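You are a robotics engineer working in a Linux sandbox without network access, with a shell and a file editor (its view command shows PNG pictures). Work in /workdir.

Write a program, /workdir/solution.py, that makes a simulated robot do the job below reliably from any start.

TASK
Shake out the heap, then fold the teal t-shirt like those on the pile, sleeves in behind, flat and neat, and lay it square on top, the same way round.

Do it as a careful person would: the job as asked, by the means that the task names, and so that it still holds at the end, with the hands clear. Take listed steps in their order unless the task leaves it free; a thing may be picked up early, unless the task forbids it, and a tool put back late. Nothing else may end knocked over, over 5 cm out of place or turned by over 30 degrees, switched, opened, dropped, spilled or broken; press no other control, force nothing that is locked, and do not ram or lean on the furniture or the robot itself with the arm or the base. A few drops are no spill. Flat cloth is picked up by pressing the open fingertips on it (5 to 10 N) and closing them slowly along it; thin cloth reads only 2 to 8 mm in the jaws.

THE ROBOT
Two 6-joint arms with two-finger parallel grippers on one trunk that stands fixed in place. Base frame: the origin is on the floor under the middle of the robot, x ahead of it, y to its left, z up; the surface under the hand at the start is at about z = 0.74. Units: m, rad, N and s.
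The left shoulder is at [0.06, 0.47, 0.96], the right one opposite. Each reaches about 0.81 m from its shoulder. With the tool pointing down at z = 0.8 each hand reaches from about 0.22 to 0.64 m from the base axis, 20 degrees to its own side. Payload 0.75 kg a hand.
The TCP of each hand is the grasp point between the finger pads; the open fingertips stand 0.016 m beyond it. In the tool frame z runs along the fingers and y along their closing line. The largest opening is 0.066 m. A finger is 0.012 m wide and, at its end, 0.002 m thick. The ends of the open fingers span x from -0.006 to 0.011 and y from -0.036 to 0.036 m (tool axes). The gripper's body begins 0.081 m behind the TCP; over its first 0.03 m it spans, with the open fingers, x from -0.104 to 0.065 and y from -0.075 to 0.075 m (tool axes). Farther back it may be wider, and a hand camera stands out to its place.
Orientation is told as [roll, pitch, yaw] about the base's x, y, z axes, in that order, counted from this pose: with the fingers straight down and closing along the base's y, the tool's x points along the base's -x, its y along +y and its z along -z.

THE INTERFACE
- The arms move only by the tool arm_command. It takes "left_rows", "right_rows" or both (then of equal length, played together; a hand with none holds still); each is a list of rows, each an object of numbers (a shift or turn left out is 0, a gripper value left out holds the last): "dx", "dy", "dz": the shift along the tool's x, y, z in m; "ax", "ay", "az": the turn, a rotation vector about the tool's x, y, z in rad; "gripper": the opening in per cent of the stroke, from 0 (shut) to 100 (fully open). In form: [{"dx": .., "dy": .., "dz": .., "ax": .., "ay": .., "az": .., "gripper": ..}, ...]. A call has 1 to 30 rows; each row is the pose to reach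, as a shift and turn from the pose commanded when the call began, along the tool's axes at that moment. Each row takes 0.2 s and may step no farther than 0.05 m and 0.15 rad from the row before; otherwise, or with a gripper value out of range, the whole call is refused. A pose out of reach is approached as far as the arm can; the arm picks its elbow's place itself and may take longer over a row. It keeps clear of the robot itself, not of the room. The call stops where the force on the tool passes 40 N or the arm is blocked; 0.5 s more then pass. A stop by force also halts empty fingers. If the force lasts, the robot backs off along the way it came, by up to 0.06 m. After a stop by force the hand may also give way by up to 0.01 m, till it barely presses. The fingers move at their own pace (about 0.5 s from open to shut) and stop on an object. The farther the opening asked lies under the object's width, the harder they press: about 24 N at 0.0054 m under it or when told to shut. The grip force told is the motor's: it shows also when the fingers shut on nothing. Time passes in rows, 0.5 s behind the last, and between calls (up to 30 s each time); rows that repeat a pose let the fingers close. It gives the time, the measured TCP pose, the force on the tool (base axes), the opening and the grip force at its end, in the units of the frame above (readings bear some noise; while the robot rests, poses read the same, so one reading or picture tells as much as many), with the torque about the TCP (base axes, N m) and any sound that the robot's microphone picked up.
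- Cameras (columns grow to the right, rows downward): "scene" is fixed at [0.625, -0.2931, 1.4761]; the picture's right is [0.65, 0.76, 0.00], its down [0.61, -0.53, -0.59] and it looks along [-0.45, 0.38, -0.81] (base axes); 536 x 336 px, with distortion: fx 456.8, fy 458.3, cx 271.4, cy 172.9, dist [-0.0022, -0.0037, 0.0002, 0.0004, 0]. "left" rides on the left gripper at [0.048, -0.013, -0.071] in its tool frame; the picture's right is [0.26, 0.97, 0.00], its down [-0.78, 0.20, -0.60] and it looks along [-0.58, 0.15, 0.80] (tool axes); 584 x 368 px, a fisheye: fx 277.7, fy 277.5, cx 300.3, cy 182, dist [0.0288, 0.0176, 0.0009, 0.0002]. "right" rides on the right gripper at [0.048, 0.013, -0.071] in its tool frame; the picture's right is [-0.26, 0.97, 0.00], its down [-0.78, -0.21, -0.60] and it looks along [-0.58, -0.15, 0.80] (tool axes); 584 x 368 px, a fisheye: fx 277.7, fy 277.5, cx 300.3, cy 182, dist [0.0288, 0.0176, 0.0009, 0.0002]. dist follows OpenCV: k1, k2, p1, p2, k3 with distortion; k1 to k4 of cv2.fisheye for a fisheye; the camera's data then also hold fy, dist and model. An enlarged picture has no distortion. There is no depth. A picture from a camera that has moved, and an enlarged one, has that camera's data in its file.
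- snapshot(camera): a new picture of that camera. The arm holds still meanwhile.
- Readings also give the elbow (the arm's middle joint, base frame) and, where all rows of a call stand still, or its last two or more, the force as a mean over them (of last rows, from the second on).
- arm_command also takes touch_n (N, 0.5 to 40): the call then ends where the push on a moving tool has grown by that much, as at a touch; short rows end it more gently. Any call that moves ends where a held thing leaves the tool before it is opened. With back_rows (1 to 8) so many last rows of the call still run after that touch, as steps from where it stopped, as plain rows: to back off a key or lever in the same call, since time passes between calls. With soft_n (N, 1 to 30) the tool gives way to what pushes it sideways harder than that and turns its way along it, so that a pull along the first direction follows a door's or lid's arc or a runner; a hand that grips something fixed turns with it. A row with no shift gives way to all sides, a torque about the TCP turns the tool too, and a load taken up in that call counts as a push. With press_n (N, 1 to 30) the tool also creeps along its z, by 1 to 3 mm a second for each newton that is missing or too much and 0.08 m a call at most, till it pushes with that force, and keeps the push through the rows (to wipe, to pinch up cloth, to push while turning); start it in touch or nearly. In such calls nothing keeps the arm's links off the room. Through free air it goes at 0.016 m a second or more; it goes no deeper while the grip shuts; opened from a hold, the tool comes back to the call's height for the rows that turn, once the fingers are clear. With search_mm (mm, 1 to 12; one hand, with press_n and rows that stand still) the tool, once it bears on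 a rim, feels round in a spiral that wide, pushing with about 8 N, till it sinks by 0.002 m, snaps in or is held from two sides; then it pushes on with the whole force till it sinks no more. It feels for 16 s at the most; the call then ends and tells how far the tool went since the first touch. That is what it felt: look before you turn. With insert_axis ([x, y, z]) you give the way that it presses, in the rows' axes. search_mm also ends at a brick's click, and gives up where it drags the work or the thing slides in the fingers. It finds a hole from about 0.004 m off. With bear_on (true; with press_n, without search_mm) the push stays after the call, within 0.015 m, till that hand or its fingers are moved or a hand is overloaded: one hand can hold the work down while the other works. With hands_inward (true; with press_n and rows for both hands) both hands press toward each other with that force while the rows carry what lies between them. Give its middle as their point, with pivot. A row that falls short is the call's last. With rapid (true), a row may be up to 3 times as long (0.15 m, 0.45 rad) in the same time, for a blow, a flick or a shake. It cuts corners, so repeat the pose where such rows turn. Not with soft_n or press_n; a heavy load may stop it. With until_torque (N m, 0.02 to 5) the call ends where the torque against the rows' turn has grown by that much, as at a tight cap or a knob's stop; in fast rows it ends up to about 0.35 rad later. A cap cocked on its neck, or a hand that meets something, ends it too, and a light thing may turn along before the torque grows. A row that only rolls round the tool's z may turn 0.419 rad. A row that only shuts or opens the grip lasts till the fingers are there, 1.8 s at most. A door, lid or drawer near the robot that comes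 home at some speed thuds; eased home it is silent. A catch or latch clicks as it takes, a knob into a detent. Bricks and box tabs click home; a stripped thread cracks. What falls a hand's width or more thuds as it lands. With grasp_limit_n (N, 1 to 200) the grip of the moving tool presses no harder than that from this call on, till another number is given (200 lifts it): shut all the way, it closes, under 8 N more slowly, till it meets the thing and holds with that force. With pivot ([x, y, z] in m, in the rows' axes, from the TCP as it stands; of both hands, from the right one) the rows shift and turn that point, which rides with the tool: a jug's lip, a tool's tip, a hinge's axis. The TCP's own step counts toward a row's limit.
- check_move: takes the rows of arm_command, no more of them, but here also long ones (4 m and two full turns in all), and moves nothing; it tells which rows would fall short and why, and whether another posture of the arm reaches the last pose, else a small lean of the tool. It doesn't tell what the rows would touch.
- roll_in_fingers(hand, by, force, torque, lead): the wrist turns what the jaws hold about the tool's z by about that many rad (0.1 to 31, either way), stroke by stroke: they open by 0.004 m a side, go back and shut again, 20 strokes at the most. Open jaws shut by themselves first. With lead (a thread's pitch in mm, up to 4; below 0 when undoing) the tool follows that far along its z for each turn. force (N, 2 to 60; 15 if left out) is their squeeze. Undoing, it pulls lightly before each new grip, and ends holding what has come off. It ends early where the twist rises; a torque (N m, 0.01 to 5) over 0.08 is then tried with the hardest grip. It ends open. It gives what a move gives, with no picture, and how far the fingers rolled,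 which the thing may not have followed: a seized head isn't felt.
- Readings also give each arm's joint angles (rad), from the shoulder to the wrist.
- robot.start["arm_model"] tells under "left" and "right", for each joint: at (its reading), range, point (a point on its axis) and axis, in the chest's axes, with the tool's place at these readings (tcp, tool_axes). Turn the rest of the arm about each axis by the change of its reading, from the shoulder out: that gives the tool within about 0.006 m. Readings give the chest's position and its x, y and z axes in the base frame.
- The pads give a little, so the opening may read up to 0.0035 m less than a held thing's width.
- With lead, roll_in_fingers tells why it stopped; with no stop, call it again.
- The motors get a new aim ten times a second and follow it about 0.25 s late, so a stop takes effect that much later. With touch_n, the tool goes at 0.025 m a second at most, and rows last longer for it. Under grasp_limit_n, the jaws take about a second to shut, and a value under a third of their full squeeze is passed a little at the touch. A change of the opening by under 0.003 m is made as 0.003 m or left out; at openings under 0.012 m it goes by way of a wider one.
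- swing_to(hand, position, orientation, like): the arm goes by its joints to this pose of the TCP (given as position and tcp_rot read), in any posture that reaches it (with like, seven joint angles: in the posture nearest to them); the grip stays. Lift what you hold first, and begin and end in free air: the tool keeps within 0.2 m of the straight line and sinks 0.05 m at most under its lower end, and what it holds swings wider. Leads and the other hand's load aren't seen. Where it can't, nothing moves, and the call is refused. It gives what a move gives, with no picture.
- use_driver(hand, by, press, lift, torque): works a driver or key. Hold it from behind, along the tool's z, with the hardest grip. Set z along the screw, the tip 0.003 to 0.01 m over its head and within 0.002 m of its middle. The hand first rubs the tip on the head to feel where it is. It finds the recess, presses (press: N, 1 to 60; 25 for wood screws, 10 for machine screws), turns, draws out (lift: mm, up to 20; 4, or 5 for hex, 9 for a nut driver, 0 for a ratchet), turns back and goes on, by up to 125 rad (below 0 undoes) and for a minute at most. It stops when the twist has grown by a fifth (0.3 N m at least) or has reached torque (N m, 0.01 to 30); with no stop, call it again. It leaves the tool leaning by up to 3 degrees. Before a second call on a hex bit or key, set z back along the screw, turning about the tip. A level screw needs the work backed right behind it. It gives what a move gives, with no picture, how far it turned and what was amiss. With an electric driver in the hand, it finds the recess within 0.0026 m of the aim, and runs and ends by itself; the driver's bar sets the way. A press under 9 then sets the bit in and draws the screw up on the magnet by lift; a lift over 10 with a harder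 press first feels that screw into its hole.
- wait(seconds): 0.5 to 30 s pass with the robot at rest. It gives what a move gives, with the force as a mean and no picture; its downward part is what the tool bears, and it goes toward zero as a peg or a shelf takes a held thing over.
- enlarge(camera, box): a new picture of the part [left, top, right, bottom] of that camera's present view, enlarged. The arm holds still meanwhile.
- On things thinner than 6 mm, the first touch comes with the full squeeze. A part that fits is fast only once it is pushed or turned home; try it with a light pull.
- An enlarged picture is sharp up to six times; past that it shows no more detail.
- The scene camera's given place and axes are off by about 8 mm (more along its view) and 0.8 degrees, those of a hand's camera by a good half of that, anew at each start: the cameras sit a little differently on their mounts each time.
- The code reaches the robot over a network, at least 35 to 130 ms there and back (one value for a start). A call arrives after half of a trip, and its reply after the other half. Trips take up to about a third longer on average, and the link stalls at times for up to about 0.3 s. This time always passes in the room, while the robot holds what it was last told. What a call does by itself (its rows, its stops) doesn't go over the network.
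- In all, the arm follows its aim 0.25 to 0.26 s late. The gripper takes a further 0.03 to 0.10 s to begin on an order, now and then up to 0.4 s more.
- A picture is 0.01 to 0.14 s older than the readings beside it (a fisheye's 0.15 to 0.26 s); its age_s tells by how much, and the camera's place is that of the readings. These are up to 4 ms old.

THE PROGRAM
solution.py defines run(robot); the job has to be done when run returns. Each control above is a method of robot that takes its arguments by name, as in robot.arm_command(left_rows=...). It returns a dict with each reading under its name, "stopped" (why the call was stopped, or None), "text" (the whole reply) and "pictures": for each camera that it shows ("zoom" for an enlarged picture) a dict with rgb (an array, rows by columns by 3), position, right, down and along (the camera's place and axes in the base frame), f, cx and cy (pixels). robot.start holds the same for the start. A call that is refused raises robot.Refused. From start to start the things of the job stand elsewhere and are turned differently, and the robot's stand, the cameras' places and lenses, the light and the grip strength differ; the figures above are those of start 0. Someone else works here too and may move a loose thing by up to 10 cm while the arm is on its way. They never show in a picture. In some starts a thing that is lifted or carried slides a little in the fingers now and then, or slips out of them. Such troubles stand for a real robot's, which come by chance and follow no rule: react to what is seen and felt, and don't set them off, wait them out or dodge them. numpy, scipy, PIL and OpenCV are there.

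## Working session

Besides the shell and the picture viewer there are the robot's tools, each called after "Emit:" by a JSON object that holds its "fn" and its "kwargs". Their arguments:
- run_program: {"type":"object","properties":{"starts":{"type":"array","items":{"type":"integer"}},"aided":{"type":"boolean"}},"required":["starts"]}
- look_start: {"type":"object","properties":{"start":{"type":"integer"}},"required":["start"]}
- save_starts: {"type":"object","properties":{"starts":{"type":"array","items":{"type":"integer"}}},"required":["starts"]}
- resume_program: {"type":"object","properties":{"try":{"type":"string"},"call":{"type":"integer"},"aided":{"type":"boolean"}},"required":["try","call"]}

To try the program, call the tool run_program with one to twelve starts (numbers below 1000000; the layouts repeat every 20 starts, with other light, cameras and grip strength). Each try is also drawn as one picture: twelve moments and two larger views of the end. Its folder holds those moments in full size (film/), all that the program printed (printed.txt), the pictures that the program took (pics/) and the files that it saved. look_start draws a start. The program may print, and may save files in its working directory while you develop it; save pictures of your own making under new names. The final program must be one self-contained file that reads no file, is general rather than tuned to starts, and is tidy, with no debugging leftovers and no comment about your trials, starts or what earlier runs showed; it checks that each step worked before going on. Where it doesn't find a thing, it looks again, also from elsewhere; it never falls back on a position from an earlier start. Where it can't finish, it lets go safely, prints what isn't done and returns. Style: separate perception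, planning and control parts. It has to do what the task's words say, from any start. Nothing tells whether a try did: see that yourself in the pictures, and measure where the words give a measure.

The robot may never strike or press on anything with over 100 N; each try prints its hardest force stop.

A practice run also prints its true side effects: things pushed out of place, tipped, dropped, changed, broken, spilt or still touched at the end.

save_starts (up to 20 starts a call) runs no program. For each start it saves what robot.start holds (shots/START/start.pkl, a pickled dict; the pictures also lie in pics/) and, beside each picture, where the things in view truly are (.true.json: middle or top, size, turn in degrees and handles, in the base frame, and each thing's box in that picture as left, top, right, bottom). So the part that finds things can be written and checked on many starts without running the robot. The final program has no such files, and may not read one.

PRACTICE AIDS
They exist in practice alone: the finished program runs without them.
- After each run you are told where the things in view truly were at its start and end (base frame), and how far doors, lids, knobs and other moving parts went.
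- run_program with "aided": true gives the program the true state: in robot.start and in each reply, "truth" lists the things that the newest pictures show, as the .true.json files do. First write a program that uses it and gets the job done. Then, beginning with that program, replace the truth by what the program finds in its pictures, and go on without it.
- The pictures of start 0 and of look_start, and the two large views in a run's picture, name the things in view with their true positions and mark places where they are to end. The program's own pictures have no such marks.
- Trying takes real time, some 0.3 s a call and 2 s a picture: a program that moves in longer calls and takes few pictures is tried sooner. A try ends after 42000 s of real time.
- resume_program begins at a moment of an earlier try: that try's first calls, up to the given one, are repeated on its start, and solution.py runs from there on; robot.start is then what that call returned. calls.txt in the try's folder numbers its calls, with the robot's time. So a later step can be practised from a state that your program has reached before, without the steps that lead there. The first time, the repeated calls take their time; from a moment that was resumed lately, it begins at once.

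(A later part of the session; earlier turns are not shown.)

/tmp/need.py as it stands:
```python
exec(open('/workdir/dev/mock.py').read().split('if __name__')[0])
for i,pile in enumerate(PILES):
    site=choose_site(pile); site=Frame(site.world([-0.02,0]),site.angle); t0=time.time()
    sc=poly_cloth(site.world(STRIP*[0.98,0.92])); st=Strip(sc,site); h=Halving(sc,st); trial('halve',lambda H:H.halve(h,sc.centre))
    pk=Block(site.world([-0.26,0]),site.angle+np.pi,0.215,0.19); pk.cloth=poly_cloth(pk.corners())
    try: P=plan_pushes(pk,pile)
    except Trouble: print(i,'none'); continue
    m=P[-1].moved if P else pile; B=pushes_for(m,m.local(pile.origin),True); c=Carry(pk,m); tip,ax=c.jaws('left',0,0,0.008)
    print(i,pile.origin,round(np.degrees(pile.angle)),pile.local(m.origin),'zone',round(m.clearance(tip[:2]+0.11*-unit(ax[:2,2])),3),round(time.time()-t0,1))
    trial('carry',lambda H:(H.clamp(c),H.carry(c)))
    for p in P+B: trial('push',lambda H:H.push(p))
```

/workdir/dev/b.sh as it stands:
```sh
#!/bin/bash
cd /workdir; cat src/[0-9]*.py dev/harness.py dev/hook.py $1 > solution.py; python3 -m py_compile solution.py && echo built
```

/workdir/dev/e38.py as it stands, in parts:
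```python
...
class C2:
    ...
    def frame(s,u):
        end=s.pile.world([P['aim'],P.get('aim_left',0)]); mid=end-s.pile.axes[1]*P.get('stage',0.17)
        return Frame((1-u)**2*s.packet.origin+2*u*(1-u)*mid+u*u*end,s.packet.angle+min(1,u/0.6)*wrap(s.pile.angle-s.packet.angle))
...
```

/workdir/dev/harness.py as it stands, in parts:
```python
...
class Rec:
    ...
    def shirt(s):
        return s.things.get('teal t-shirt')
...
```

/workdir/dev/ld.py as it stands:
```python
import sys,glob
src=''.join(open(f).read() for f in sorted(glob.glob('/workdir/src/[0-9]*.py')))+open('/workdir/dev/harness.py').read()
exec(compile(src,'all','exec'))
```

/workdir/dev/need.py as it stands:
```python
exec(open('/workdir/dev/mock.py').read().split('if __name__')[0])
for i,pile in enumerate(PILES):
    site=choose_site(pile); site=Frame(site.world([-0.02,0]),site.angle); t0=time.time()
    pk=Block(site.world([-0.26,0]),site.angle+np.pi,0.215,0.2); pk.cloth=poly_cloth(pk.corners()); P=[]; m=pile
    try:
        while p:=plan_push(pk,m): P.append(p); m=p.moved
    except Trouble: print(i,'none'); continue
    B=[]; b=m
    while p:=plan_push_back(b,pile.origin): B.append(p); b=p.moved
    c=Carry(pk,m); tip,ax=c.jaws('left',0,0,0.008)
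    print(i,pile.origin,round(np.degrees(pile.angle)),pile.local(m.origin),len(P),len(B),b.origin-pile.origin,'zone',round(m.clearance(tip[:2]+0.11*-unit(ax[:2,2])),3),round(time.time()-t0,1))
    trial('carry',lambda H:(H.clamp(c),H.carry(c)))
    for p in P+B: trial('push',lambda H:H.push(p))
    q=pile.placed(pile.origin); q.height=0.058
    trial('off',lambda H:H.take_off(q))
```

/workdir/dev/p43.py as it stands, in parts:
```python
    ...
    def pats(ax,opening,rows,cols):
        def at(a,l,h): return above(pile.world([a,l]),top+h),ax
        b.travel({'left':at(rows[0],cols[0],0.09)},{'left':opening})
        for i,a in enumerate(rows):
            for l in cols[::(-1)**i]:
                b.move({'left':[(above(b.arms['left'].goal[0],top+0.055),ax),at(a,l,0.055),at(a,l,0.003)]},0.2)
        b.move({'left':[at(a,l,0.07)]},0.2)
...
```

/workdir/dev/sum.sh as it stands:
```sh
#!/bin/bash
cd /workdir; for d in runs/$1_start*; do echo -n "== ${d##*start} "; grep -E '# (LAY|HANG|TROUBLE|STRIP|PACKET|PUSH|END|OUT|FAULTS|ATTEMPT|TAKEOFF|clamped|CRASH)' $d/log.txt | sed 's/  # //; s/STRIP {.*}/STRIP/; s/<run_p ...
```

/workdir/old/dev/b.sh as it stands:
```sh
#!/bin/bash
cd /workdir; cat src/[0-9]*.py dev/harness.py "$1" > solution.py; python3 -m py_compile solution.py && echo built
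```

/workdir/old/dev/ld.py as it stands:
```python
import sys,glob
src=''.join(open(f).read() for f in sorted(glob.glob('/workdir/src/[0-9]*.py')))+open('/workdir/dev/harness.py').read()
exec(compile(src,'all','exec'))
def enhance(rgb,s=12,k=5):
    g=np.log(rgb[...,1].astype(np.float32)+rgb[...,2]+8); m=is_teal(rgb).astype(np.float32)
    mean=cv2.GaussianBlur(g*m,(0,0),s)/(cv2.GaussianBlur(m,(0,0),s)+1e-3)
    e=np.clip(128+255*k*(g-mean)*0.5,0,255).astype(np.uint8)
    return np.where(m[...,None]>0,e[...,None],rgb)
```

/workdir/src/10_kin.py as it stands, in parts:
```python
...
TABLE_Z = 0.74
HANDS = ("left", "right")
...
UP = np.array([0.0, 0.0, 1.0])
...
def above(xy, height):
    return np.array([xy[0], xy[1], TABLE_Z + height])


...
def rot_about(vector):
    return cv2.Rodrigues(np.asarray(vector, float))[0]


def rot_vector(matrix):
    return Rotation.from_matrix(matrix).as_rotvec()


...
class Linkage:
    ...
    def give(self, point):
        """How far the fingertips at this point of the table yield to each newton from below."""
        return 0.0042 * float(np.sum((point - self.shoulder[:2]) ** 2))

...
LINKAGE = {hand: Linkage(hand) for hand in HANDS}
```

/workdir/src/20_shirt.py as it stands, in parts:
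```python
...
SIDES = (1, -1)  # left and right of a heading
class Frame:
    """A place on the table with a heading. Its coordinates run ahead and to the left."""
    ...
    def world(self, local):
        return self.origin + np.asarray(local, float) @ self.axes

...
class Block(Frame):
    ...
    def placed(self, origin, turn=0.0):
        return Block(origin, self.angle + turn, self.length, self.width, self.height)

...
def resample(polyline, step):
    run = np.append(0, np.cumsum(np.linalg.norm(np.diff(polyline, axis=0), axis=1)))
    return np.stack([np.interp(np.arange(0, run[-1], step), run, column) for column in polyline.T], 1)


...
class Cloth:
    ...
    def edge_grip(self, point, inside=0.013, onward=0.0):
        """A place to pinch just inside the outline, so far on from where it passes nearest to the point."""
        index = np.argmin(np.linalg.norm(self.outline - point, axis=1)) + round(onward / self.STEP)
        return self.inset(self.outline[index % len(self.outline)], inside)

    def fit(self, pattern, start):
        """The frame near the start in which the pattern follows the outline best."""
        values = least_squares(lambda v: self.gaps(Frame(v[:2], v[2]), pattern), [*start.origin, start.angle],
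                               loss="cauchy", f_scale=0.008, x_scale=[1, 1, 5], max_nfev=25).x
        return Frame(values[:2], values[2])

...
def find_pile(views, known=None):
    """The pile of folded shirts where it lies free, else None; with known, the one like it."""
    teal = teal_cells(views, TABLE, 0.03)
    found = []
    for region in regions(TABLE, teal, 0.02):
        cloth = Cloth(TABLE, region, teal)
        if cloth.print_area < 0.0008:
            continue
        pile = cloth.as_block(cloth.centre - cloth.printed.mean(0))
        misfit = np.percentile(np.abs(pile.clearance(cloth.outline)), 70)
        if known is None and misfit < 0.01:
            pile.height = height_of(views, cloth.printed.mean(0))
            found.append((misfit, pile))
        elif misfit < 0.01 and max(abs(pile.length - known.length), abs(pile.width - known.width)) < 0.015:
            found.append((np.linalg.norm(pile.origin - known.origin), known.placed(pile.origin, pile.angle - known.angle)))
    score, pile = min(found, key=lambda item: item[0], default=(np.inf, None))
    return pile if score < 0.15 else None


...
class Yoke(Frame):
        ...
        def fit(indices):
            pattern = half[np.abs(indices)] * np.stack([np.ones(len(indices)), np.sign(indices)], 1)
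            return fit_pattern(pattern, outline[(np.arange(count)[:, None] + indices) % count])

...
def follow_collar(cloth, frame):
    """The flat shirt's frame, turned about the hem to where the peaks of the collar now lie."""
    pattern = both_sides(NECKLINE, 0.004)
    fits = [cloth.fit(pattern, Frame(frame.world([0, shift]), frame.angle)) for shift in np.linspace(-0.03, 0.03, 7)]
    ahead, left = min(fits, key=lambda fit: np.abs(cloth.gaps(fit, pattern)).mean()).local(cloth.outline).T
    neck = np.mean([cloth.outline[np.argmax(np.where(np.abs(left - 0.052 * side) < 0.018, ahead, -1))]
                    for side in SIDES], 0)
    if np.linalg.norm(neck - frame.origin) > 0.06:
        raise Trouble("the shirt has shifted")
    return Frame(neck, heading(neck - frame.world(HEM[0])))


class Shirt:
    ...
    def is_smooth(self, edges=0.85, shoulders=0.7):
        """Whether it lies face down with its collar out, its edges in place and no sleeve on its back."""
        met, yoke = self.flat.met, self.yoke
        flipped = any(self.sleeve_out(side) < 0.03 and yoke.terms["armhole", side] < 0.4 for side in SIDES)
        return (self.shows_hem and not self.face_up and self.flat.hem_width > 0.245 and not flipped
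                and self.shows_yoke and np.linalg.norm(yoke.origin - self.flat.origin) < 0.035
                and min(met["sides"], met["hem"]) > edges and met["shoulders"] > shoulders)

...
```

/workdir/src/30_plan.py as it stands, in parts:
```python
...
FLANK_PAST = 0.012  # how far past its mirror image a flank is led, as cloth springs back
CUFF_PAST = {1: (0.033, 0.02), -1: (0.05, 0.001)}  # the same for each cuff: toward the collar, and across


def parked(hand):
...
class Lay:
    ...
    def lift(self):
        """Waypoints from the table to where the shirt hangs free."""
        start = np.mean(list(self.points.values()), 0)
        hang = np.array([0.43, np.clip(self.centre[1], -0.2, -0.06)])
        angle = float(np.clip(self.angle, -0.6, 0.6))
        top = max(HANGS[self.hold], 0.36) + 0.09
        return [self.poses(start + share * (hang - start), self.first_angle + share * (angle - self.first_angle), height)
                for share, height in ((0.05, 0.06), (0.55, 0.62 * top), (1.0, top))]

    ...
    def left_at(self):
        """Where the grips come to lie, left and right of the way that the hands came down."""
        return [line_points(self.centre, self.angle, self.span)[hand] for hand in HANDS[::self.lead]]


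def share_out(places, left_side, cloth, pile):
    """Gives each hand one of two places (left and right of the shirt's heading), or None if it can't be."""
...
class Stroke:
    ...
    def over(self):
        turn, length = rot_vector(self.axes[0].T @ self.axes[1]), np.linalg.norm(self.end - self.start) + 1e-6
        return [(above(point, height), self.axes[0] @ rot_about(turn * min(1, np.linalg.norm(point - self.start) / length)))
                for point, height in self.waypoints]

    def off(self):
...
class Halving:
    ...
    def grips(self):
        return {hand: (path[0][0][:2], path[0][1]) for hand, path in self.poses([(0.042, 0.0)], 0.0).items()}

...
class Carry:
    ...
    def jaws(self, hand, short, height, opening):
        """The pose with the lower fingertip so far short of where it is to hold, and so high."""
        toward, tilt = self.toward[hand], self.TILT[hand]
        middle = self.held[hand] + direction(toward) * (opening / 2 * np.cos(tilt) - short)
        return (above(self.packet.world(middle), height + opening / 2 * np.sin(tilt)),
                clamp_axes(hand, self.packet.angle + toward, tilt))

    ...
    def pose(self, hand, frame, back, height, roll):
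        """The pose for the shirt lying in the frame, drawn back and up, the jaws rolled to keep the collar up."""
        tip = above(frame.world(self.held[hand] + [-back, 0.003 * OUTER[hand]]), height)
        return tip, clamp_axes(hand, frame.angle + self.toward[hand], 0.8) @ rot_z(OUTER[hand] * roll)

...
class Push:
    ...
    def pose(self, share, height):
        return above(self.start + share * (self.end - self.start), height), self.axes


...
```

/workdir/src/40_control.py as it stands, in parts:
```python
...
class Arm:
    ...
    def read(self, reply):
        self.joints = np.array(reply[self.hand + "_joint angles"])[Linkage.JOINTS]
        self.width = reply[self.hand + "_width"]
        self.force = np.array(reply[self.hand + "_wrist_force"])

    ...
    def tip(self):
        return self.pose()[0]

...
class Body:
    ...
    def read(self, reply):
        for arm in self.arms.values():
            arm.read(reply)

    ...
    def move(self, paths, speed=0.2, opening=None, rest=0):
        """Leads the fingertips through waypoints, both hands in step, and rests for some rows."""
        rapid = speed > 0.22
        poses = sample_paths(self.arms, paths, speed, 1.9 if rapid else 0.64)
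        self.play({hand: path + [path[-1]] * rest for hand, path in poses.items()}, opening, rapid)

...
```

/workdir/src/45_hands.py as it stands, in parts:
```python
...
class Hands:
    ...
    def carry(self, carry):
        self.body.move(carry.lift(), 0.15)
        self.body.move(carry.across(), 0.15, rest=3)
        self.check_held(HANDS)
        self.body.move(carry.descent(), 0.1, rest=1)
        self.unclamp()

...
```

```bash
cd /workdir && python3 - <<'E'
def rep(p,pairs):
    s=open(p).read()
    for a,b in pairs:
        assert s.count(a)==1,(p,a); s=s.replace(a,b)
    open(p,'w').write(s)
rep('src/20_shirt.py',[
('''            found.append((np.linalg.norm(pile.origin - known.origin), known.placed(pile.origin, pile.angle - known.angle)))
''','''            moved = known.placed(pile.origin, pile.angle - known.angle)
            found.append((np.linalg.norm(moved.origin - known.origin), moved))
'''),
('''    fits = [cloth.fit(pattern, Frame(frame.world([0, shift]), frame.angle)) for shift in np.linspace(-0.03, 0.03, 7)]
''','''    fits = [cloth.fit(pattern, Frame(frame.world([0, shift]), frame.angle)) for shift in np.linspace(-0.03, 0.03, 7)]
''')])
E
for f in src/20_shirt.py:345 src/30_plan.py:73 src/30_plan.py:119 src/30_plan.py:166 src/30_plan.py:172 src/30_plan.py:218; do :; done; awk 'length>120{print FILENAME": "FNR": "$0}' src/*.py
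```

```text
src/20_shirt.py: 346:         return self.shows_hem and self.flat.hem_width > 0.255 and min(self.flat.met["hem"], self.flat.met["sides"]) > 0.85
src/30_plan.py: 73:     left_edge = resample(np.array([[-0.06, -0.18], [-0.113, -0.234], [-0.19, -0.19], [-0.2, -0.16], [-0.43, -0.15]]), 0.01)
src/30_plan.py: 119:         return [self.poses(start + share * (hang - start), self.first_angle + share * (angle - self.first_angle), height)
src/30_plan.py: 166:         shares = (share_out(shirt.hem_corners, side, cloth, pile) for side in SIDES if held == "ends" and shirt.hem_corners)
src/30_plan.py: 172:         shoulders = [cloth.edge_grip(point) for point in last.left_at()] if held == "shoulders" else shirt.flat.shoulders
src/30_plan.py: 218:         return [(above(point, height), self.axes[0] @ rot_about(turn * min(1, np.linalg.norm(point - self.start) / length)))
src/30_plan.py: 381:         return {hand: [self.pose(hand, target, back, self.top + rise, roll) for back, rise, roll in keys] for hand in HANDS}
src/30_plan.py: 400:     return [(tip + back * run + UP * rise, axes) for run, rise in ((0, 0.002), (0.002, 0.003), (0.04, 0.012), (0.08, 0.07))]
src/30_plan.py: 409:             pats.append([(above(point, pile.height + rise), axes) for rise in (0.062, 0.014 - 9 * LINKAGE["left"].give(point))])
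src/45_hands.py: 90:     EMPTY, THIN, LAYERS = 0.0007, 0.0052, 0.0043  # jaw widths: on nothing, at most on one tip, at least on a folded side
src/45_hands.py: 107:             self.body.move({hand: [(above(grips[hand][0], height), grips[hand][1])] for hand, height in heights.items()}, 0.15)
src/45_hands.py: 228:         self.body.move({hand: [carry.jaws(hand, short, levels[hand], wide) for short in (0.05, 0.018)] for hand in HANDS}, 0.1)
src/45_hands.py: 279:         holding = [hand for hand, arm in arms.items() if self.EMPTY < arm.width < 0.02 and arm.tip()[2] > TABLE_Z + 0.12]
src/50_job.py: 63:         return shirt.is_smooth(0.85 if self.lays.count("hem") < 3 and not self.pulls else 0.7, 0.5 if self.pulls else 0.7)
```

```bash
cd /workdir && cat > dev/rep.py <<'E'
def rep(p,pairs):
    s=open('/workdir/'+p).read()
    for a,b in pairs:
        assert s.count(a)==1,(p,a,s.count(a)); s=s.replace(a,b)
    open('/workdir/'+p,'w').write(s)
E
python3 - <<'E'
exec(open('/workdir/dev/rep.py').read())
rep('src/20_shirt.py',[('''        return self.shows_hem and self.flat.hem_width > 0.255 and min(self.flat.met["hem"], self.flat.met["sides"]) > 0.85
''','''        met = self.flat.met
        return self.shows_hem and self.flat.hem_width > 0.255 and min(met["hem"], met["sides"]) > 0.85
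''')])
rep('src/30_plan.py',[
('''    left_edge = resample(np.array([[-0.06, -0.18], [-0.113, -0.234], [-0.19, -0.19], [-0.2, -0.16], [-0.43, -0.15]]), 0.01)
''','''    left_edge = resample(-np.array([[0.06, 0.18], [0.113, 0.234], [0.19, 0.19], [0.2, 0.16], [0.43, 0.15]]), 0.01)
'''),
('''        angle = float(np.clip(self.angle, -0.6, 0.6))
''','''        turn = float(np.clip(self.angle, -0.6, 0.6)) - self.first_angle
'''),
('''self.first_angle + share * (angle - self.first_angle), height)''','''self.first_angle + share * turn, height)'''),
('''        shares = (share_out(shirt.hem_corners, side, cloth, pile) for side in SIDES if held == "ends" and shirt.hem_corners)
''','''        if held != "ends" or not shirt.hem_corners:
            return None
        shares = (share_out(shirt.hem_corners, side, cloth, pile) for side in SIDES)
'''),
('''    else:
        shoulders = [cloth.edge_grip(point) for point in last.left_at()] if held == "shoulders" else shirt.flat.shoulders
''','''    elif held == "shoulders":
        shoulders = [cloth.edge_grip(point) for point in last.left_at()]
    else:
        shoulders = shirt.flat.shoulders
'''),
('''        turn, length = rot_vector(self.axes[0].T @ self.axes[1]), np.linalg.norm(self.end - self.start) + 1e-6
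        return [(above(point, height), self.axes[0] @ rot_about(turn * min(1, np.linalg.norm(point - self.start) / length)))
                for point, height in self.waypoints]
''','''        def axes_at(point):
            share = min(1, np.linalg.norm(point - self.start) / (np.linalg.norm(self.end - self.start) + 1e-6))
            return self.axes[0] @ rot_about(share * rot_vector(self.axes[0].T @ self.axes[1]))

        return [(above(point, height), axes_at(point)) for point, height in self.waypoints]
'''),
('''        return {hand: [self.pose(hand, target, back, self.top + rise, roll) for back, rise, roll in keys] for hand in HANDS}
''','''        return {hand: [self.pose(hand, target, back, self.top + rise, roll) for back, rise, roll in keys]
                for hand in HANDS}
'''),
('''    return [(tip + back * run + UP * rise, axes) for run, rise in ((0, 0.002), (0.002, 0.003), (0.04, 0.012), (0.08, 0.07))]
''','''    return [(tip + back * run + UP * rise, axes)
            for run, rise in ((0, 0.002), (0.002, 0.003), (0.04, 0.012), (0.08, 0.07))]
'''),
('''            pats.append([(above(point, pile.height + rise), axes) for rise in (0.062, 0.014 - 9 * LINKAGE["left"].give(point))])
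''','''            pressing = 0.014 - PAT_FORCE * LINKAGE["left"].give(point)
            pats.append([(above(point, pile.height + rise), axes) for rise in (0.062, pressing)])
'''),
('''CUFF_PAST = {1: (0.033, 0.02), -1: (0.05, 0.001)}  # the same for each cuff: toward the collar, and across
''','''CUFF_PAST = {1: (0.033, 0.02), -1: (0.05, 0.001)}  # the same for each cuff: toward the collar, and across
PAT_FORCE = 9.0  # N
'''),
])
rep('src/45_hands.py',[
('''    EMPTY, THIN, LAYERS = 0.0007, 0.0052, 0.0043  # jaw widths: on nothing, at most on one tip, at least on a folded side
''','''    EMPTY = 0.0007  # jaws that read less hold nothing
    THIN = 0.0052  # jaws that read less hold a single tip of the shirt
    LAYERS = 0.0043  # jaws that read more hold all layers of a folded side
'''),
('''            self.body.move({hand: [(above(grips[hand][0], height), grips[hand][1])] for hand, height in heights.items()}, 0.15)
''','''            self.body.move({hand: [(above(grips[hand][0], height), grips[hand][1])]
                            for hand, height in heights.items()}, 0.15)
'''),
('''        self.body.move({hand: [carry.jaws(hand, short, levels[hand], wide) for short in (0.05, 0.018)] for hand in HANDS}, 0.1)
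''','''        self.body.move({hand: [carry.jaws(hand, short, levels[hand], wide) for short in (0.05, 0.018)]
                        for hand in HANDS}, 0.1)
'''),
('''        holding = [hand for hand, arm in arms.items() if self.EMPTY < arm.width < 0.02 and arm.tip()[2] > TABLE_Z + 0.12]
''','''        holding = [hand for hand, arm in arms.items()
                   if self.EMPTY < arm.width < 0.02 and arm.tip()[2] > TABLE_Z + 0.12]
''')])
rep('src/50_job.py',[('''        return shirt.is_smooth(0.85 if self.lays.count("hem") < 3 and not self.pulls else 0.7, 0.5 if self.pulls else 0.7)
''','''        if self.pulls:
            return shirt.is_smooth(edges=0.7, shoulders=0.5)
        return shirt.is_smooth(edges=0.85 if self.lays.count("hem") < 3 else 0.7)
''')])
E
awk 'length>120{print FILENAME": "FNR": "$0}' src/*.py
sed -i "s/    for p in P+B: trial('push'/    trial('pat',lambda H:H.pat(plan_pats(m)))\n    for p in P+B: trial('push'/" dev/need.py; time python3 dev/need.py 2>&1 | cut -c1-200
```

```text
0 [0.407 0.291] 15 [-0.    -0.085] 1 1 [0. 0.] zone 0.02 0.1
1 [0.45  0.252] 8 [-0.   -0.05] 1 1 [-0.  0.] zone 0.008 0.0
2 [0.475 0.264] -17 [ 0.    -0.035] 1 1 [0. 0.] zone -0.007 0.0
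3 [0.47  0.241] 25 [-0.075  0.   ] 1 1 [0. 0.] zone 0.041 0.1
4 [0.428 0.276] 19 [-0.04  -0.045] 2 2 [0. 0.] zone 0.039 0.2
5 [0.471 0.277] -4 [-0.    -0.065] 1 1 [0. 0.] zone -0.008 0.1
6 [0.465 0.288] -3 [ 0.    -0.075] 1 1 [0. 0.] zone -0.012 0.1
7 [0.418 0.252] -11 [0. 0.] 0 0 [0. 0.] zone 0.029 0.0
8 [0.433 0.272] -14 [ 0.   -0.02] 1 0 [-0.005 -0.019] zone 0.015 0.0
9 [0.388 0.261] 5 [-0.    -0.015] 1 0 [ 0.001 -0.015] zone 0.055 0.0
10 [0.45  0.281] 31 [-0.095 -0.02 ] 2 2 [0. 0.] zone 0.06 0.4
11 [0.412 0.29 ] 13 [ 0.   -0.08] 1 1 [0. 0.] zone 0.017 0.1
12 [0.442 0.287] -4 [-0.    -0.055] 1 1 [0. 0.] zone 0.01 0.0
13 [0.425 0.279] -15 [ 0.   -0.02] 1 1 [0. 0.] zone 0.023 0.0
14 [0.407 0.251] 8 [ 0.   -0.02] 1 1 [0. 0.] zone 0.048 0.0
15 [0.469 0.253] -16 [-0.    -0.025] 1 1 [0. 0.] zone 0.009 0.0
16 [0.422 0.276] -22 [-0.    -0.015] 1 0 [-0.006 -0.014] zone 0.04 0.0
17 [0.473 0.298] -9 [ 0.   -0.07] 1 1 [0. 0.] zone -0.013 0.2
18 [0.45  0.282] 25 [-0.085 -0.03 ] 2 2 [0. 0.] zone 0.056 0.4
19 [0.471 0.303] 0 [-0.015 -0.09 ] 2 1 [-0.015  0.   ] zone -0.013 0.3
real	0m12.839s
user	0m12.920s
sys	0m0.057s
```

```bash
cd /workdir && printf 'def vary(n):\n    LIMIT[0]=170*60\n' > dev/v56.py && dev/b.sh dev/v56.py && mkdir -p old/v056 && cp src/*.py old/v056/ && df -h /workdir | tail -1 && du -sh runs
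```

```text
built
/dev/vda        252G   11G   71G  13% /
8.7G	runs
```

Emit:
{"fn": "run_program", "kwargs": {"starts": [72,73,74,75,76,77,78,79,80,81,82,83]}}

```text
start 72: the program ran to its end; ended at 1379 s after 924 calls; force stops 0; side effects: none; picture: runs/056_start72/film.png
truly, at the start (base frame, m): teal t-shirt middle [0.455, -0.054, 0.771], its own corners (two of the hem, then the upper outer ends) [[0.464, -0.014, 0.741], [0.483, -0.064, 0.742], [0.467, -0.174, 0.741], [0.399, -0.017, 0.741]], the middle of its top edge [0.455, -0.078, 0.783], 20% lying open; folded teal t-shirt middle [0.446, 0.287, 0.771], turned -94.0 degrees; folded teal t-shirt middle [0.456, 0.286, 0.75], turned -97.0 degrees
truly, at the end (base frame, m): teal t-shirt middle [0.44, 0.281, 0.793], its own corners (two of the hem, then the upper outer ends) [[0.535, 0.314, 0.792], [0.509, 0.273, 0.795], [0.466, 0.216, 0.794], [0.45, 0.284, 0.786]], the middle of its top edge [0.552, 0.275, 0.785], 28% lying open
The shirt lies folded on the pile.

start 73: the program ran to its end; ended at 411 s after 301 calls; force stops 0; side effects: none; picture: runs/056_start73/film.png
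truly, at the start (base frame, m): teal t-shirt middle [0.455, -0.054, 0.771], its own corners (two of the hem, then the upper outer ends) [[0.464, -0.014, 0.741], [0.483, -0.064, 0.742], [0.467, -0.174, 0.741], [0.399, -0.017, 0.741]], the middle of its top edge [0.455, -0.078, 0.783], 20% lying open; folded teal t-shirt middle [0.429, 0.278, 0.771], turned -105.0 degrees; folded teal t-shirt middle [0.438, 0.279, 0.75], turned -108.0 degrees
truly, at the end (base frame, m): teal t-shirt middle [0.403, 0.271, 0.794], its own corners (two of the hem, then the upper outer ends) [[0.375, 0.201, 0.783], [0.461, 0.236, 0.785], [0.414, 0.294, 0.783], [0.458, 0.31, 0.783]], the middle of its top edge [0.523, 0.247, 0.79], 30% lying open
The shirt lies folded on the pile.

start 74: the program ran to its end; ended at 801 s after 553 calls; force stops 0; side effects: none; picture: runs/056_start74/film.png
truly, at the start (base frame, m): teal t-shirt middle [0.455, -0.054, 0.771], its own corners (two of the hem, then the upper outer ends) [[0.464, -0.014, 0.741], [0.483, -0.064, 0.742], [0.467, -0.174, 0.741], [0.399, -0.017, 0.741]], the middle of its top edge [0.455, -0.078, 0.783], 20% lying open; folded teal t-shirt middle [0.411, 0.252, 0.771], turned -82.0 degrees; folded teal t-shirt middle [0.422, 0.262, 0.75], turned -85.0 degrees
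truly, at the end (base frame, m): teal t-shirt middle [0.401, 0.218, 0.793], its own corners (two of the hem, then the upper outer ends) [[0.468, 0.216, 0.79], [0.444, 0.165, 0.795], [0.417, 0.237, 0.795], [0.421, 0.298, 0.792]], the middle of its top edge [0.522, 0.231, 0.783], 30% lying open
The shirt lies folded on the pile.

start 75: the program ran to its end; ended at 432 s after 317 calls; force stops 0; side effects: none; picture: runs/056_start75/film.png
truly, at the start (base frame, m): teal t-shirt middle [0.455, -0.054, 0.771], its own corners (two of the hem, then the upper outer ends) [[0.464, -0.014, 0.741], [0.483, -0.064, 0.742], [0.467, -0.174, 0.741], [0.399, -0.017, 0.741]], the middle of its top edge [0.455, -0.078, 0.783], 20% lying open; folded teal t-shirt middle [0.473, 0.252, 0.771], turned -106.0 degrees; folded teal t-shirt middle [0.483, 0.253, 0.75], turned -108.0 degrees
truly, at the end (base frame, m): teal t-shirt middle [0.436, 0.242, 0.796], its own corners (two of the hem, then the upper outer ends) [[0.427, 0.249, 0.788], [0.483, 0.19, 0.795], [0.449, 0.273, 0.783], [0.454, 0.29, 0.786]], the middle of its top edge [0.558, 0.228, 0.785], 30% lying open
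The shirt lies folded on the pile.

start 76: the program ran to its end; ended at 375 s after 273 calls; force stops 0; side effects: none; picture: runs/056_start76/film.png
truly, at the start (base frame, m): teal t-shirt middle [0.455, -0.054, 0.771], its own corners (two of the hem, then the upper outer ends) [[0.464, -0.014, 0.741], [0.483, -0.064, 0.742], [0.467, -0.174, 0.741], [0.399, -0.017, 0.741]], the middle of its top edge [0.455, -0.078, 0.783], 20% lying open; folded teal t-shirt middle [0.426, 0.275, 0.771], turned -112.0 degrees; folded teal t-shirt middle [0.435, 0.279, 0.75], turned -114.0 degrees
truly, at the end (base frame, m): teal t-shirt middle [0.42, 0.286, 0.794], its own corners (two of the hem, then the upper outer ends) [[0.482, 0.258, 0.79], [0.467, 0.259, 0.787], [0.459, 0.323, 0.805], [0.474, 0.328, 0.793]], the middle of its top edge [0.518, 0.239, 0.789], 27% lying open
The shirt lies folded on the pile.

start 77: the program ran to its end; ended at 1249 s after 885 calls; force stops 0; side effects: none; picture: runs/056_start77/film.png
truly, at the start (base frame, m): teal t-shirt middle [0.463, -0.061, 0.772], its own corners (two of the hem, then the upper outer ends) [[0.376, -0.068, 0.742], [0.449, -0.056, 0.741], [0.509, -0.159, 0.741], [0.405, 0.015, 0.741]], the middle of its top edge [0.551, -0.084, 0.742], 21% lying open; folded teal t-shirt middle [0.477, 0.297, 0.771], turned -99.0 degrees; folded teal t-shirt middle [0.486, 0.294, 0.75], turned -101.0 degrees
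truly, at the end (base frame, m): teal t-shirt middle [0.463, 0.293, 0.793], its own corners (two of the hem, then the upper outer ends) [[0.546, 0.282, 0.795], [0.524, 0.269, 0.79], [0.491, 0.323, 0.795], [0.466, 0.306, 0.79]], the middle of its top edge [0.57, 0.278, 0.783], 29% lying open
The shirt lies folded on the pile.

start 78: the program ran to its end; ended at 1901 s after 1332 calls; force stops 0; side effects: none; picture: runs/056_start78/film.png
truly, at the start (base frame, m): teal t-shirt middle [0.455, -0.054, 0.771], its own corners (two of the hem, then the upper outer ends) [[0.464, -0.014, 0.741], [0.483, -0.064, 0.742], [0.467, -0.174, 0.741], [0.399, -0.017, 0.741]], the middle of its top edge [0.455, -0.078, 0.783], 20% lying open; folded teal t-shirt middle [0.454, 0.285, 0.771], turned -65.0 degrees; folded teal t-shirt middle [0.461, 0.29, 0.75], turned -68.0 degrees
truly, at the end (base frame, m): teal t-shirt middle [0.426, 0.289, 0.791], its own corners (two of the hem, then the upper outer ends) [[0.457, 0.337, 0.797], [0.491, 0.31, 0.791], [0.43, 0.285, 0.787], [0.352, 0.351, 0.744]], the middle of its top edge [0.52, 0.368, 0.783], 33% lying open
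The shirt lies folded on the pile.

start 79: the program ran to its end; ended at 467 s after 331 calls; force stops 0; side effects: none; picture: runs/056_start79/film.png
truly, at the start (base frame, m): teal t-shirt middle [0.455, -0.054, 0.771], its own corners (two of the hem, then the upper outer ends) [[0.464, -0.014, 0.741], [0.483, -0.064, 0.742], [0.467, -0.174, 0.741], [0.399, -0.017, 0.741]], the middle of its top edge [0.455, -0.078, 0.783], 20% lying open; folded teal t-shirt middle [0.475, 0.303, 0.771], turned -90.0 degrees; folded teal t-shirt middle [0.486, 0.306, 0.75], turned -92.0 degrees
truly, at the end (base frame, m): teal t-shirt middle [0.449, 0.296, 0.796], its own corners (two of the hem, then the upper outer ends) [[0.449, 0.231, 0.783], [0.511, 0.267, 0.786], [0.429, 0.303, 0.803], [0.474, 0.391, 0.788]], the middle of its top edge [0.575, 0.317, 0.785], 29% lying open
The shirt lies folded on the pile.

start 80: the program ran to its end; ended at 813 s after 609 calls; force stops 0; side effects: none; picture: runs/056_start80/film.png
truly, at the start (base frame, m): teal t-shirt middle [0.455, -0.054, 0.771], its own corners (two of the hem, then the upper outer ends) [[0.464, -0.014, 0.741], [0.483, -0.064, 0.742], [0.467, -0.174, 0.741], [0.399, -0.017, 0.741]], the middle of its top edge [0.455, -0.078, 0.783], 20% lying open; folded teal t-shirt middle [0.411, 0.293, 0.771], turned -75.0 degrees; folded teal t-shirt middle [0.421, 0.305, 0.75], turned -78.0 degrees
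truly, at the end (base frame, m): teal t-shirt middle [0.388, 0.298, 0.793], its own corners (two of the hem, then the upper outer ends) [[0.44, 0.338, 0.787], [0.456, 0.293, 0.791], [0.382, 0.325, 0.794], [0.383, 0.364, 0.801]], the middle of its top edge [0.492, 0.341, 0.783], 29% lying open
The shirt lies folded on the pile.

start 81: the program ran to its end; ended at 1514 s after 1138 calls; force stops 1, the hardest at 46 N; side effects: none; picture: runs/056_start81/film.png
truly, at the start (base frame, m): teal t-shirt middle [0.463, -0.061, 0.772], its own corners (two of the hem, then the upper outer ends) [[0.376, -0.068, 0.742], [0.449, -0.056, 0.741], [0.509, -0.159, 0.741], [0.405, 0.015, 0.741]], the middle of its top edge [0.551, -0.084, 0.742], 21% lying open; folded teal t-shirt middle [0.454, 0.253, 0.771], turned -82.0 degrees; folded teal t-shirt middle [0.465, 0.264, 0.75], turned -84.0 degrees
truly, at the end (base frame, m): teal t-shirt middle [0.44, 0.281, 0.795], its own corners (two of the hem, then the upper outer ends) [[0.509, 0.285, 0.795], [0.504, 0.246, 0.797], [0.463, 0.349, 0.794], [0.472, 0.316, 0.794]], the middle of its top edge [0.554, 0.297, 0.783], 26% lying open
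The shirt lies folded on the pile.

start 82: the program ran to its end; ended at 452 s after 328 calls; force stops 0; side effects: none; picture: runs/056_start82/film.png
truly, at the start (base frame, m): teal t-shirt middle [0.455, -0.054, 0.771], its own corners (two of the hem, then the upper outer ends) [[0.464, -0.014, 0.741], [0.483, -0.064, 0.742], [0.467, -0.174, 0.741], [0.399, -0.017, 0.741]], the middle of its top edge [0.455, -0.078, 0.783], 20% lying open; folded teal t-shirt middle [0.479, 0.263, 0.771], turned -107.0 degrees; folded teal t-shirt middle [0.489, 0.264, 0.75], turned -109.0 degrees
truly, at the end (base frame, m): teal t-shirt middle [0.455, 0.258, 0.797], its own corners (two of the hem, then the upper outer ends) [[0.502, 0.308, 0.785], [0.503, 0.241, 0.788], [0.499, 0.312, 0.797], [0.47, 0.269, 0.794]], the middle of its top edge [0.569, 0.231, 0.788], 27% lying open
The shirt lies folded on the pile.

start 83: the program ran to its end; ended at 667 s after 494 calls; force stops 0; side effects: none; picture: runs/056_start83/film.png
truly, at the start (base frame, m): teal t-shirt middle [0.464, -0.061, 0.772], its own corners (two of the hem, then the upper outer ends) [[0.376, -0.068, 0.742], [0.449, -0.056, 0.741], [0.509, -0.159, 0.741], [0.405, 0.015, 0.741]], the middle of its top edge [0.551, -0.084, 0.742], 21% lying open; folded teal t-shirt middle [0.474, 0.243, 0.771], turned -65.0 degrees; folded teal t-shirt middle [0.482, 0.249, 0.75], turned -68.0 degrees
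truly, at the end (base frame, m): teal t-shirt middle [0.466, 0.235, 0.793], its own corners (two of the hem, then the upper outer ends) [[0.524, 0.262, 0.79], [0.521, 0.24, 0.794], [0.47, 0.278, 0.796], [0.529, 0.261, 0.791]], the middle of its top edge [0.561, 0.303, 0.783], 29% lying open
The shirt lies folded on the pile.
```

```bash
cd /workdir && dev/sum.sh 056 | cut -c1-260; python3 dev/all.py 056 72 73 74 75 76 77
```

```text
== 72 A H H e s s h STRIP [0.17, 0.163, 0.159] 0.429 
   PACKET [0.499, -0.024, 14.231, 0.214, 0.204] fill 0.912 out 0.012 print 0.012 collar [0.707, 0.025] crease 8.2 wmax 0.222 overhang 0.343 FAULTS ["it is not of the pile's size", 'it is not smooth', 'it is not square', 'its front is off the middle'] A H H e h
   PACKET [0.531, -0.028, 13.116, 0.217, 0.173] fill 0.941 out 0.003 print 0.001 collar [0.518, 0.011] crease 0.3 wmax 0.179 overhang 0.345 FAULTS [] P P P P clamped True [0.0063, 0.007] 
   PACKET [0.444, 0.223, -5.97, 0.219, 0.178] fill 0.952 out 0.016 print 0.003 collar [0.379, 0.01] crease 1.4 wmax 0.198 overhang 0.007 P FAULTS ['a part of it sticks out'] A 
   PACKET [0.452, 0.28, -6.373, 0.22, 0.178] fill 0.954 out 0.019 print 0.002 collar [0.37, 0.011] crease 1.4 wmax 0.202 overhang 0.007 TAKEOFF H H e h H H e s h STRIP [0.18, 0.168, 0.169] 0.438 FAULTS [] P clamped True [0.0088, 0.007] 
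   PACKET [0.45, 0.225, -6.548, 0.218, 0.185] fill 0.957 out 0.013 print 0.017 collar [0.449, 0.006] crease 1.1 wmax 0.203 overhang 0.006 P FAULTS [] END 1378.7 
== 73 A H H e s s h TROUBLE an arm was stopped on its way h STRIP [0.187, 0.18, 0.165] 0.427 
   PACKET [0.527, -0.042, 5.295, 0.217, 0.187] fill 0.941 out 0.009 print 0.011 collar [0.527, 0.011] crease 0.2 wmax 0.198 overhang 0.323 FAULTS [] P clamped True [0.0084, 0.008] 
   PACKET [0.419, 0.253, -13.798, 0.222, 0.186] fill 0.959 out 0.004 print 0.007 collar [0.604, 0.001] crease 0.4 wmax 0.194 overhang 0.01 P FAULTS [] END 411.2 
== 74 A H H e s s h STRIP [0.169, 0.159, 0.155] 0.428 
   PACKET [0.52, -0.075, 17.245, 0.217, 0.179] fill 0.948 out 0.004 print 0.003 collar [0.513, 0.01] crease 1.2 wmax 0.184 overhang 0.365 FAULTS [] P clamped True [0.0092, 0.0088] 
   PACKET [0.413, 0.227, 9.356, 0.223, 0.169] fill 0.945 out 0.008 print 0.003 collar [0.455, 0.023] crease 0.5 wmax 0.182 overhang 0.011 P FAULTS ['its front is off the middle'] A 
   PACKET [0.408, 0.249, 11.793, 0.223, 0.17] fill 0.944 out 0.008 print 0.004 collar [0.458, 0.025] crease 0.5 wmax 0.181 overhang 0.011 TAKEOFF H TROUBLE the cloth is not in the fingers H H s h STRIP [0.181, 0.164, 0.145] 0.423 FAULTS [] P clamped True [0.00
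   PACKET [0.41, 0.221, 8.73, 0.224, 0.183] fill 0.979 out 0.005 print 0.005 collar [0.695, 0.006] crease 0.3 wmax 0.192 overhang 0.011 FAULTS [] END 800.9 
== 75 A H H e s s h STRIP [0.179, 0.156, 0.143] 0.42 
   PACKET [0.56, -0.045, 21.841, 0.225, 0.192] fill 0.946 out 0.004 print 0.013 collar [0.5, 0.003] crease 0.1 wmax 0.198 overhang 0.345 FAULTS [] P clamped False [0.0039, 0.0049] 
   PACKET [0.562, -0.048, 20.373, 0.223, 0.189] fill 0.955 out 0.004 print 0.011 collar [0.511, 0.005] crease 0.1 wmax 0.196 overhang 0.32 clamped False [0.0049, 0.0036] 
   PACKET [0.564, -0.058, 12.692, 0.225, 0.188] fill 0.951 out 0.003 print 0.011 collar [0.484, 0.006] crease 0.1 wmax 0.194 overhang 0.309 clamped True [0.0047, 0.0083] 
   PACKET [0.452, 0.225, -12.036, 0.215, 0.188] fill 0.96 out 0.003 print 0.01 collar [0.321, 0.004] crease 0.7 wmax 0.194 overhang 0.022 P FAULTS [] END 432.2 
== 76 A H H e s s h STRIP [0.174, 0.163, 0.147] 0.42 
   PACKET [0.526, -0.023, 9.419, 0.218, 0.173] fill 0.933 out 0.009 print 0.011 collar [0.513, 0.014] crease 1.8 wmax 0.187 overhang 0.322 FAULTS [] P clamped True [0.0058, 0.0065] 
   PACKET [0.412, 0.258, -26.043, 0.211, 0.177] fill 0.958 out 0.01 print 0.008 collar [0.689, 0.005] crease 0.4 wmax 0.19 overhang 0.005 P FAULTS [] END 374.4 
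== 77 A H H e s s h STRIP [0.177, 0.182, 0.173] 0.407 
   PACKET [0.513, -0.033, 5.02, 0.219, 0.192] fill 0.955 out 0.009 print 0.003 collar [0.243, 0.005] crease 1.3 wmax 0.207 overhang 0.351 FAULTS ['its collar does not show on top'] A H H H e h TROUBLE an arm was stopped on its way H H e h s h s h STRIP [0.173,
   PACKET [0.503, -0.037, 4.155, 0.215, 0.178] fill 0.95 out 0.013 print 0.005 collar [0.614, 0.01] crease 3.8 wmax 0.195 overhang 0.351 FAULTS ['it is not smooth'] A H H e s s h STRIP [0.185, 0.176, 0.157] 0.427 
   PACKET [0.517, -0.009, 6.882, 0.216, 0.193] fill 0.923 out 0.006 print 0.009 collar [0.673, 0.006] crease 0.5 wmax 0.203 overhang 0.329 FAULTS [] P P clamped True [0.0078, 0.0067] 
   PACKET [0.409, 0.243, -5.41, 0.21, 0.192] fill 0.948 out 0.006 print 0.007 collar [0.57, 0.01] crease 0.4 wmax 0.202 overhang 0.014 P P FAULTS [] END 1248.5 
== 78 A H H e h s s h STRIP [0.17, 0.154, 0.13] 0.42 
   PACKET [0.52, -0.032, 19.565, 0.209, 0.198] fill 0.942 out 0.009 print 0.02 collar [0.601, 0.014] crease 0.2 wmax 0.209 overhang 0.332 FAULTS ["it is not of the pile's size", 'its front is off the middle'] A H H e H H H e h H H TROUBLE the cloth is not in t
   PACKET [0.527, -0.066, 13.384, 0.222, 0.197] fill 0.929 out 0.008 print 0.006 collar [0.57, 0.012] crease 0.4 wmax 0.208 overhang 0.377 FAULTS [] P P P clamped True [0.0065, 0.0049] 
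   PACKET [0.385, 0.206, 29.962, 0.223, 0.196] fill 0.922 out 0.011 print 0.001 collar [0.572, 0.028] crease 3.1 wmax 0.212 overhang 0.019 P P FAULTS ['its front is off the middle'] A 
   PACKET [0.449, 0.292, 27.061, 0.23, 0.195] fill 0.902 out 0.011 print 0.002 collar [0.514, 0.038] crease 2.8 wmax 0.212 overhang 0.019 TAKEOFF H H e h s TROUBLE an arm was stopped on its way H H e h H H e h s TROUBLE an arm was stopped on its way h STRIP [0
   PACKET [0.537, -0.035, 18.26, 0.222, 0.209] fill 0.946 out 0.009 print 0.005 collar [0.586, 0.0] crease 0.3 wmax 0.221 overhang 0.362 FAULTS ["it is not of the pile's size"] P P clamped True [0.0083, 0.0049] 
   PACKET [0.38, 0.217, 33.363, 0.22, 0.201] fill 0.963 out 0.014 print 0.006 collar [0.702, 0.006] crease 0.3 wmax 0.222 overhang 0.017 P P FAULTS [] END 1900.5 
== 79 A H H e h s s h STRIP [0.188, 0.184, 0.167] 0.428 
   PACKET [0.523, -0.056, 12.328, 0.22, 0.19] fill 0.965 out 0.01 print 0.0 collar [0.64, 0.002] crease 0.3 wmax 0.203 overhang 0.386 FAULTS [] P P clamped True [0.007, 0.0067] 
   PACKET [0.446, 0.195, 3.574, 0.22, 0.191] fill 0.943 out 0.005 print 0.002 collar [0.608, 0.008] crease 2.0 wmax 0.198 overhang 0.019 P P FAULTS [] END 466.1 
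== 80 A H H e s s h STRIP [0.178, 0.172, 0.137] 0.412 
   PACKET [0.558, -0.061, 17.604, 0.227, 0.189] fill 0.951 out 0.006 print 0.004 collar [0.338, 0.001] crease 0.0 wmax 0.199 overhang 0.392 FAULTS [] P clamped False [0.005, 0.0042] 
   PACKET [0.562, -0.061, 20.179, 0.227, 0.182] fill 0.968 out 0.011 print 0.005 collar [0.381, 0.001] crease 0.2 wmax 0.199 overhang 0.298 clamped True [0.0062, 0.0062] 
   PACKET [0.426, 0.196, 14.699, 0.225, 0.19] fill 0.916 out 0.01 print 0.002 collar [0.341, 0.014] crease 2.9 wmax 0.203 overhang 0.019 P FAULTS ['a part of it sticks out', 'its collar does not show on top'] A 
   PACKET [0.392, 0.285, 17.851, 0.225, 0.182] fill 0.951 out 0.015 print 0.0 collar [0.212, 0.003] crease 2.8 wmax 0.199 overhang 0.015 TAKEOFF H H e h H H e s h STRIP [0.176, 0.17, 0.158] 0.421 FAULTS [] P clamped True [0.0073, 0.0062] 
   PACKET [0.426, 0.209, 19.623, 0.214, 0.187] fill 0.946 out 0.005 print 0.002 collar [0.664, 0.003] crease 0.1 wmax 0.196 overhang 0.013 P FAULTS [] END 813.1 
== 81 A H H e s s h STRIP [0.179, 0.174, 0.161] 0.411 
   PACKET [0.571, -0.055, 17.285, 0.239, 0.178] fill 0.956 out 0.005 print 0.004 collar [0.456, 0.004] crease 0.1 wmax 0.188 overhang 0.347 FAULTS [] P P clamped False [0.0056, 0.0035] 
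   PACKET [0.575, -0.057, 12.86, 0.241, 0.175] fill 0.951 out 0.007 print 0.001 collar [0.38, 0.0] crease 0.2 wmax 0.187 overhang 0.27 clamped False [0.0059, 0.0035] 
   PACKET [0.577, -0.06, 10.238, 0.24, 0.173] fill 0.955 out 0.008 print 0.001 collar [0.512, 0.004] crease 0.1 wmax 0.187 overhang 0.273 clamped True [0.0056, 0.0046] 
   PACKET [0.416, 0.189, 14.91, 0.244, 0.194] fill 0.919 out 0.003 print 0.009 collar [0.23, 0.024] crease 1.7 wmax 0.199 overhang 0.034 P TROUBLE an arm was stopped on its way P P A 
   PACKET [0.46, 0.255, 5.507, 0.237, 0.192] fill 0.92 out 0.005 print 0.023 collar [0.197, 0.039] crease 2.5 wmax 0.201 overhang 0.026 TAKEOFF H H e H s s s h STRIP [0.174, 0.172, 0.158] 0.431 FAULTS [] P clamped True [0.007, 0.008] 
   PACKET [0.466, 0.188, 3.403, 0.228, 0.192] fill 0.934 out 0.007 print 0.006 collar [0.736, 0.016] crease 1.4 wmax 0.201 overhang 0.012 P FAULTS ['it is not smooth', 'its front is off the middle'] A 
   PACKET [0.46, 0.293, 1.305, 0.227, 0.196] fill 0.939 out 0.007 print 0.01 collar [0.648, 0.027] crease 8.7 wmax 0.208 overhang 0.014 TAKEOFF H H e s s h STRIP [0.172, 0.166, 0.155] 0.422 FAULTS ["it is not of the pile's size", 'it is not smooth'] A H H H e 
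   PACKET [0.525, -0.029, 18.536, 0.219, 0.16] fill 0.95 out 0.002 print 0.008 collar [0.643, 0.001] crease 0.0 wmax 0.165 overhang 0.351 FAULTS [] P P clamped True [0.0077, 0.0056] 
   PACKET [0.424, 0.199, 9.1, 0.22, 0.165] fill 0.972 out 0.004 print 0.002 collar [0.806, 0.001] crease 0.2 wmax 0.171 overhang 0.013 P P FAULTS [] END 1513.6 
== 82 A H H e h s s h STRIP [0.172, 0.169, 0.15] 0.425 
   PACKET [0.52, -0.025, 9.529, 0.222, 0.165] fill 0.95 out 0.006 print 0.003 collar [0.398, 0.006] crease 0.4 wmax 0.175 overhang 0.335 FAULTS [] P P clamped True [0.0059, 0.0084] 
   PACKET [0.425, 0.228, -14.789, 0.219, 0.167] fill 0.957 out 0.002 print 0.001 collar [0.406, 0.001] crease 0.9 wmax 0.17 overhang 0.018 P P FAULTS [] END 451.3 
== 83 A H H e s s h STRIP [0.176, 0.164, 0.153] 0.424 
   PACKET [0.519, -0.064, 28.449, 0.222, 0.181] fill 0.959 out 0.027 print 0.015 collar [0.613, 0.018] crease 4.5 wmax 0.214 overhang 0.303 FAULTS ['it is not smooth', 'a part of it sticks out', 'its front is off the middle'] A H H e s s h TROUBLE the cloth co
   PACKET [0.538, -0.055, 27.343, 0.222, 0.185] fill 0.964 out 0.007 print 0.003 collar [0.503, 0.011] crease 0.3 wmax 0.194 overhang 0.302 FAULTS [] P clamped True [0.008, 0.006] 
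   PACKET [0.398, 0.2, 28.955, 0.219, 0.182] fill 0.972 out 0.004 print 0.003 collar [0.38, 0.009] crease 0.0 wmax 0.188 overhang 0.008 P FAULTS [] END 667.0 
```

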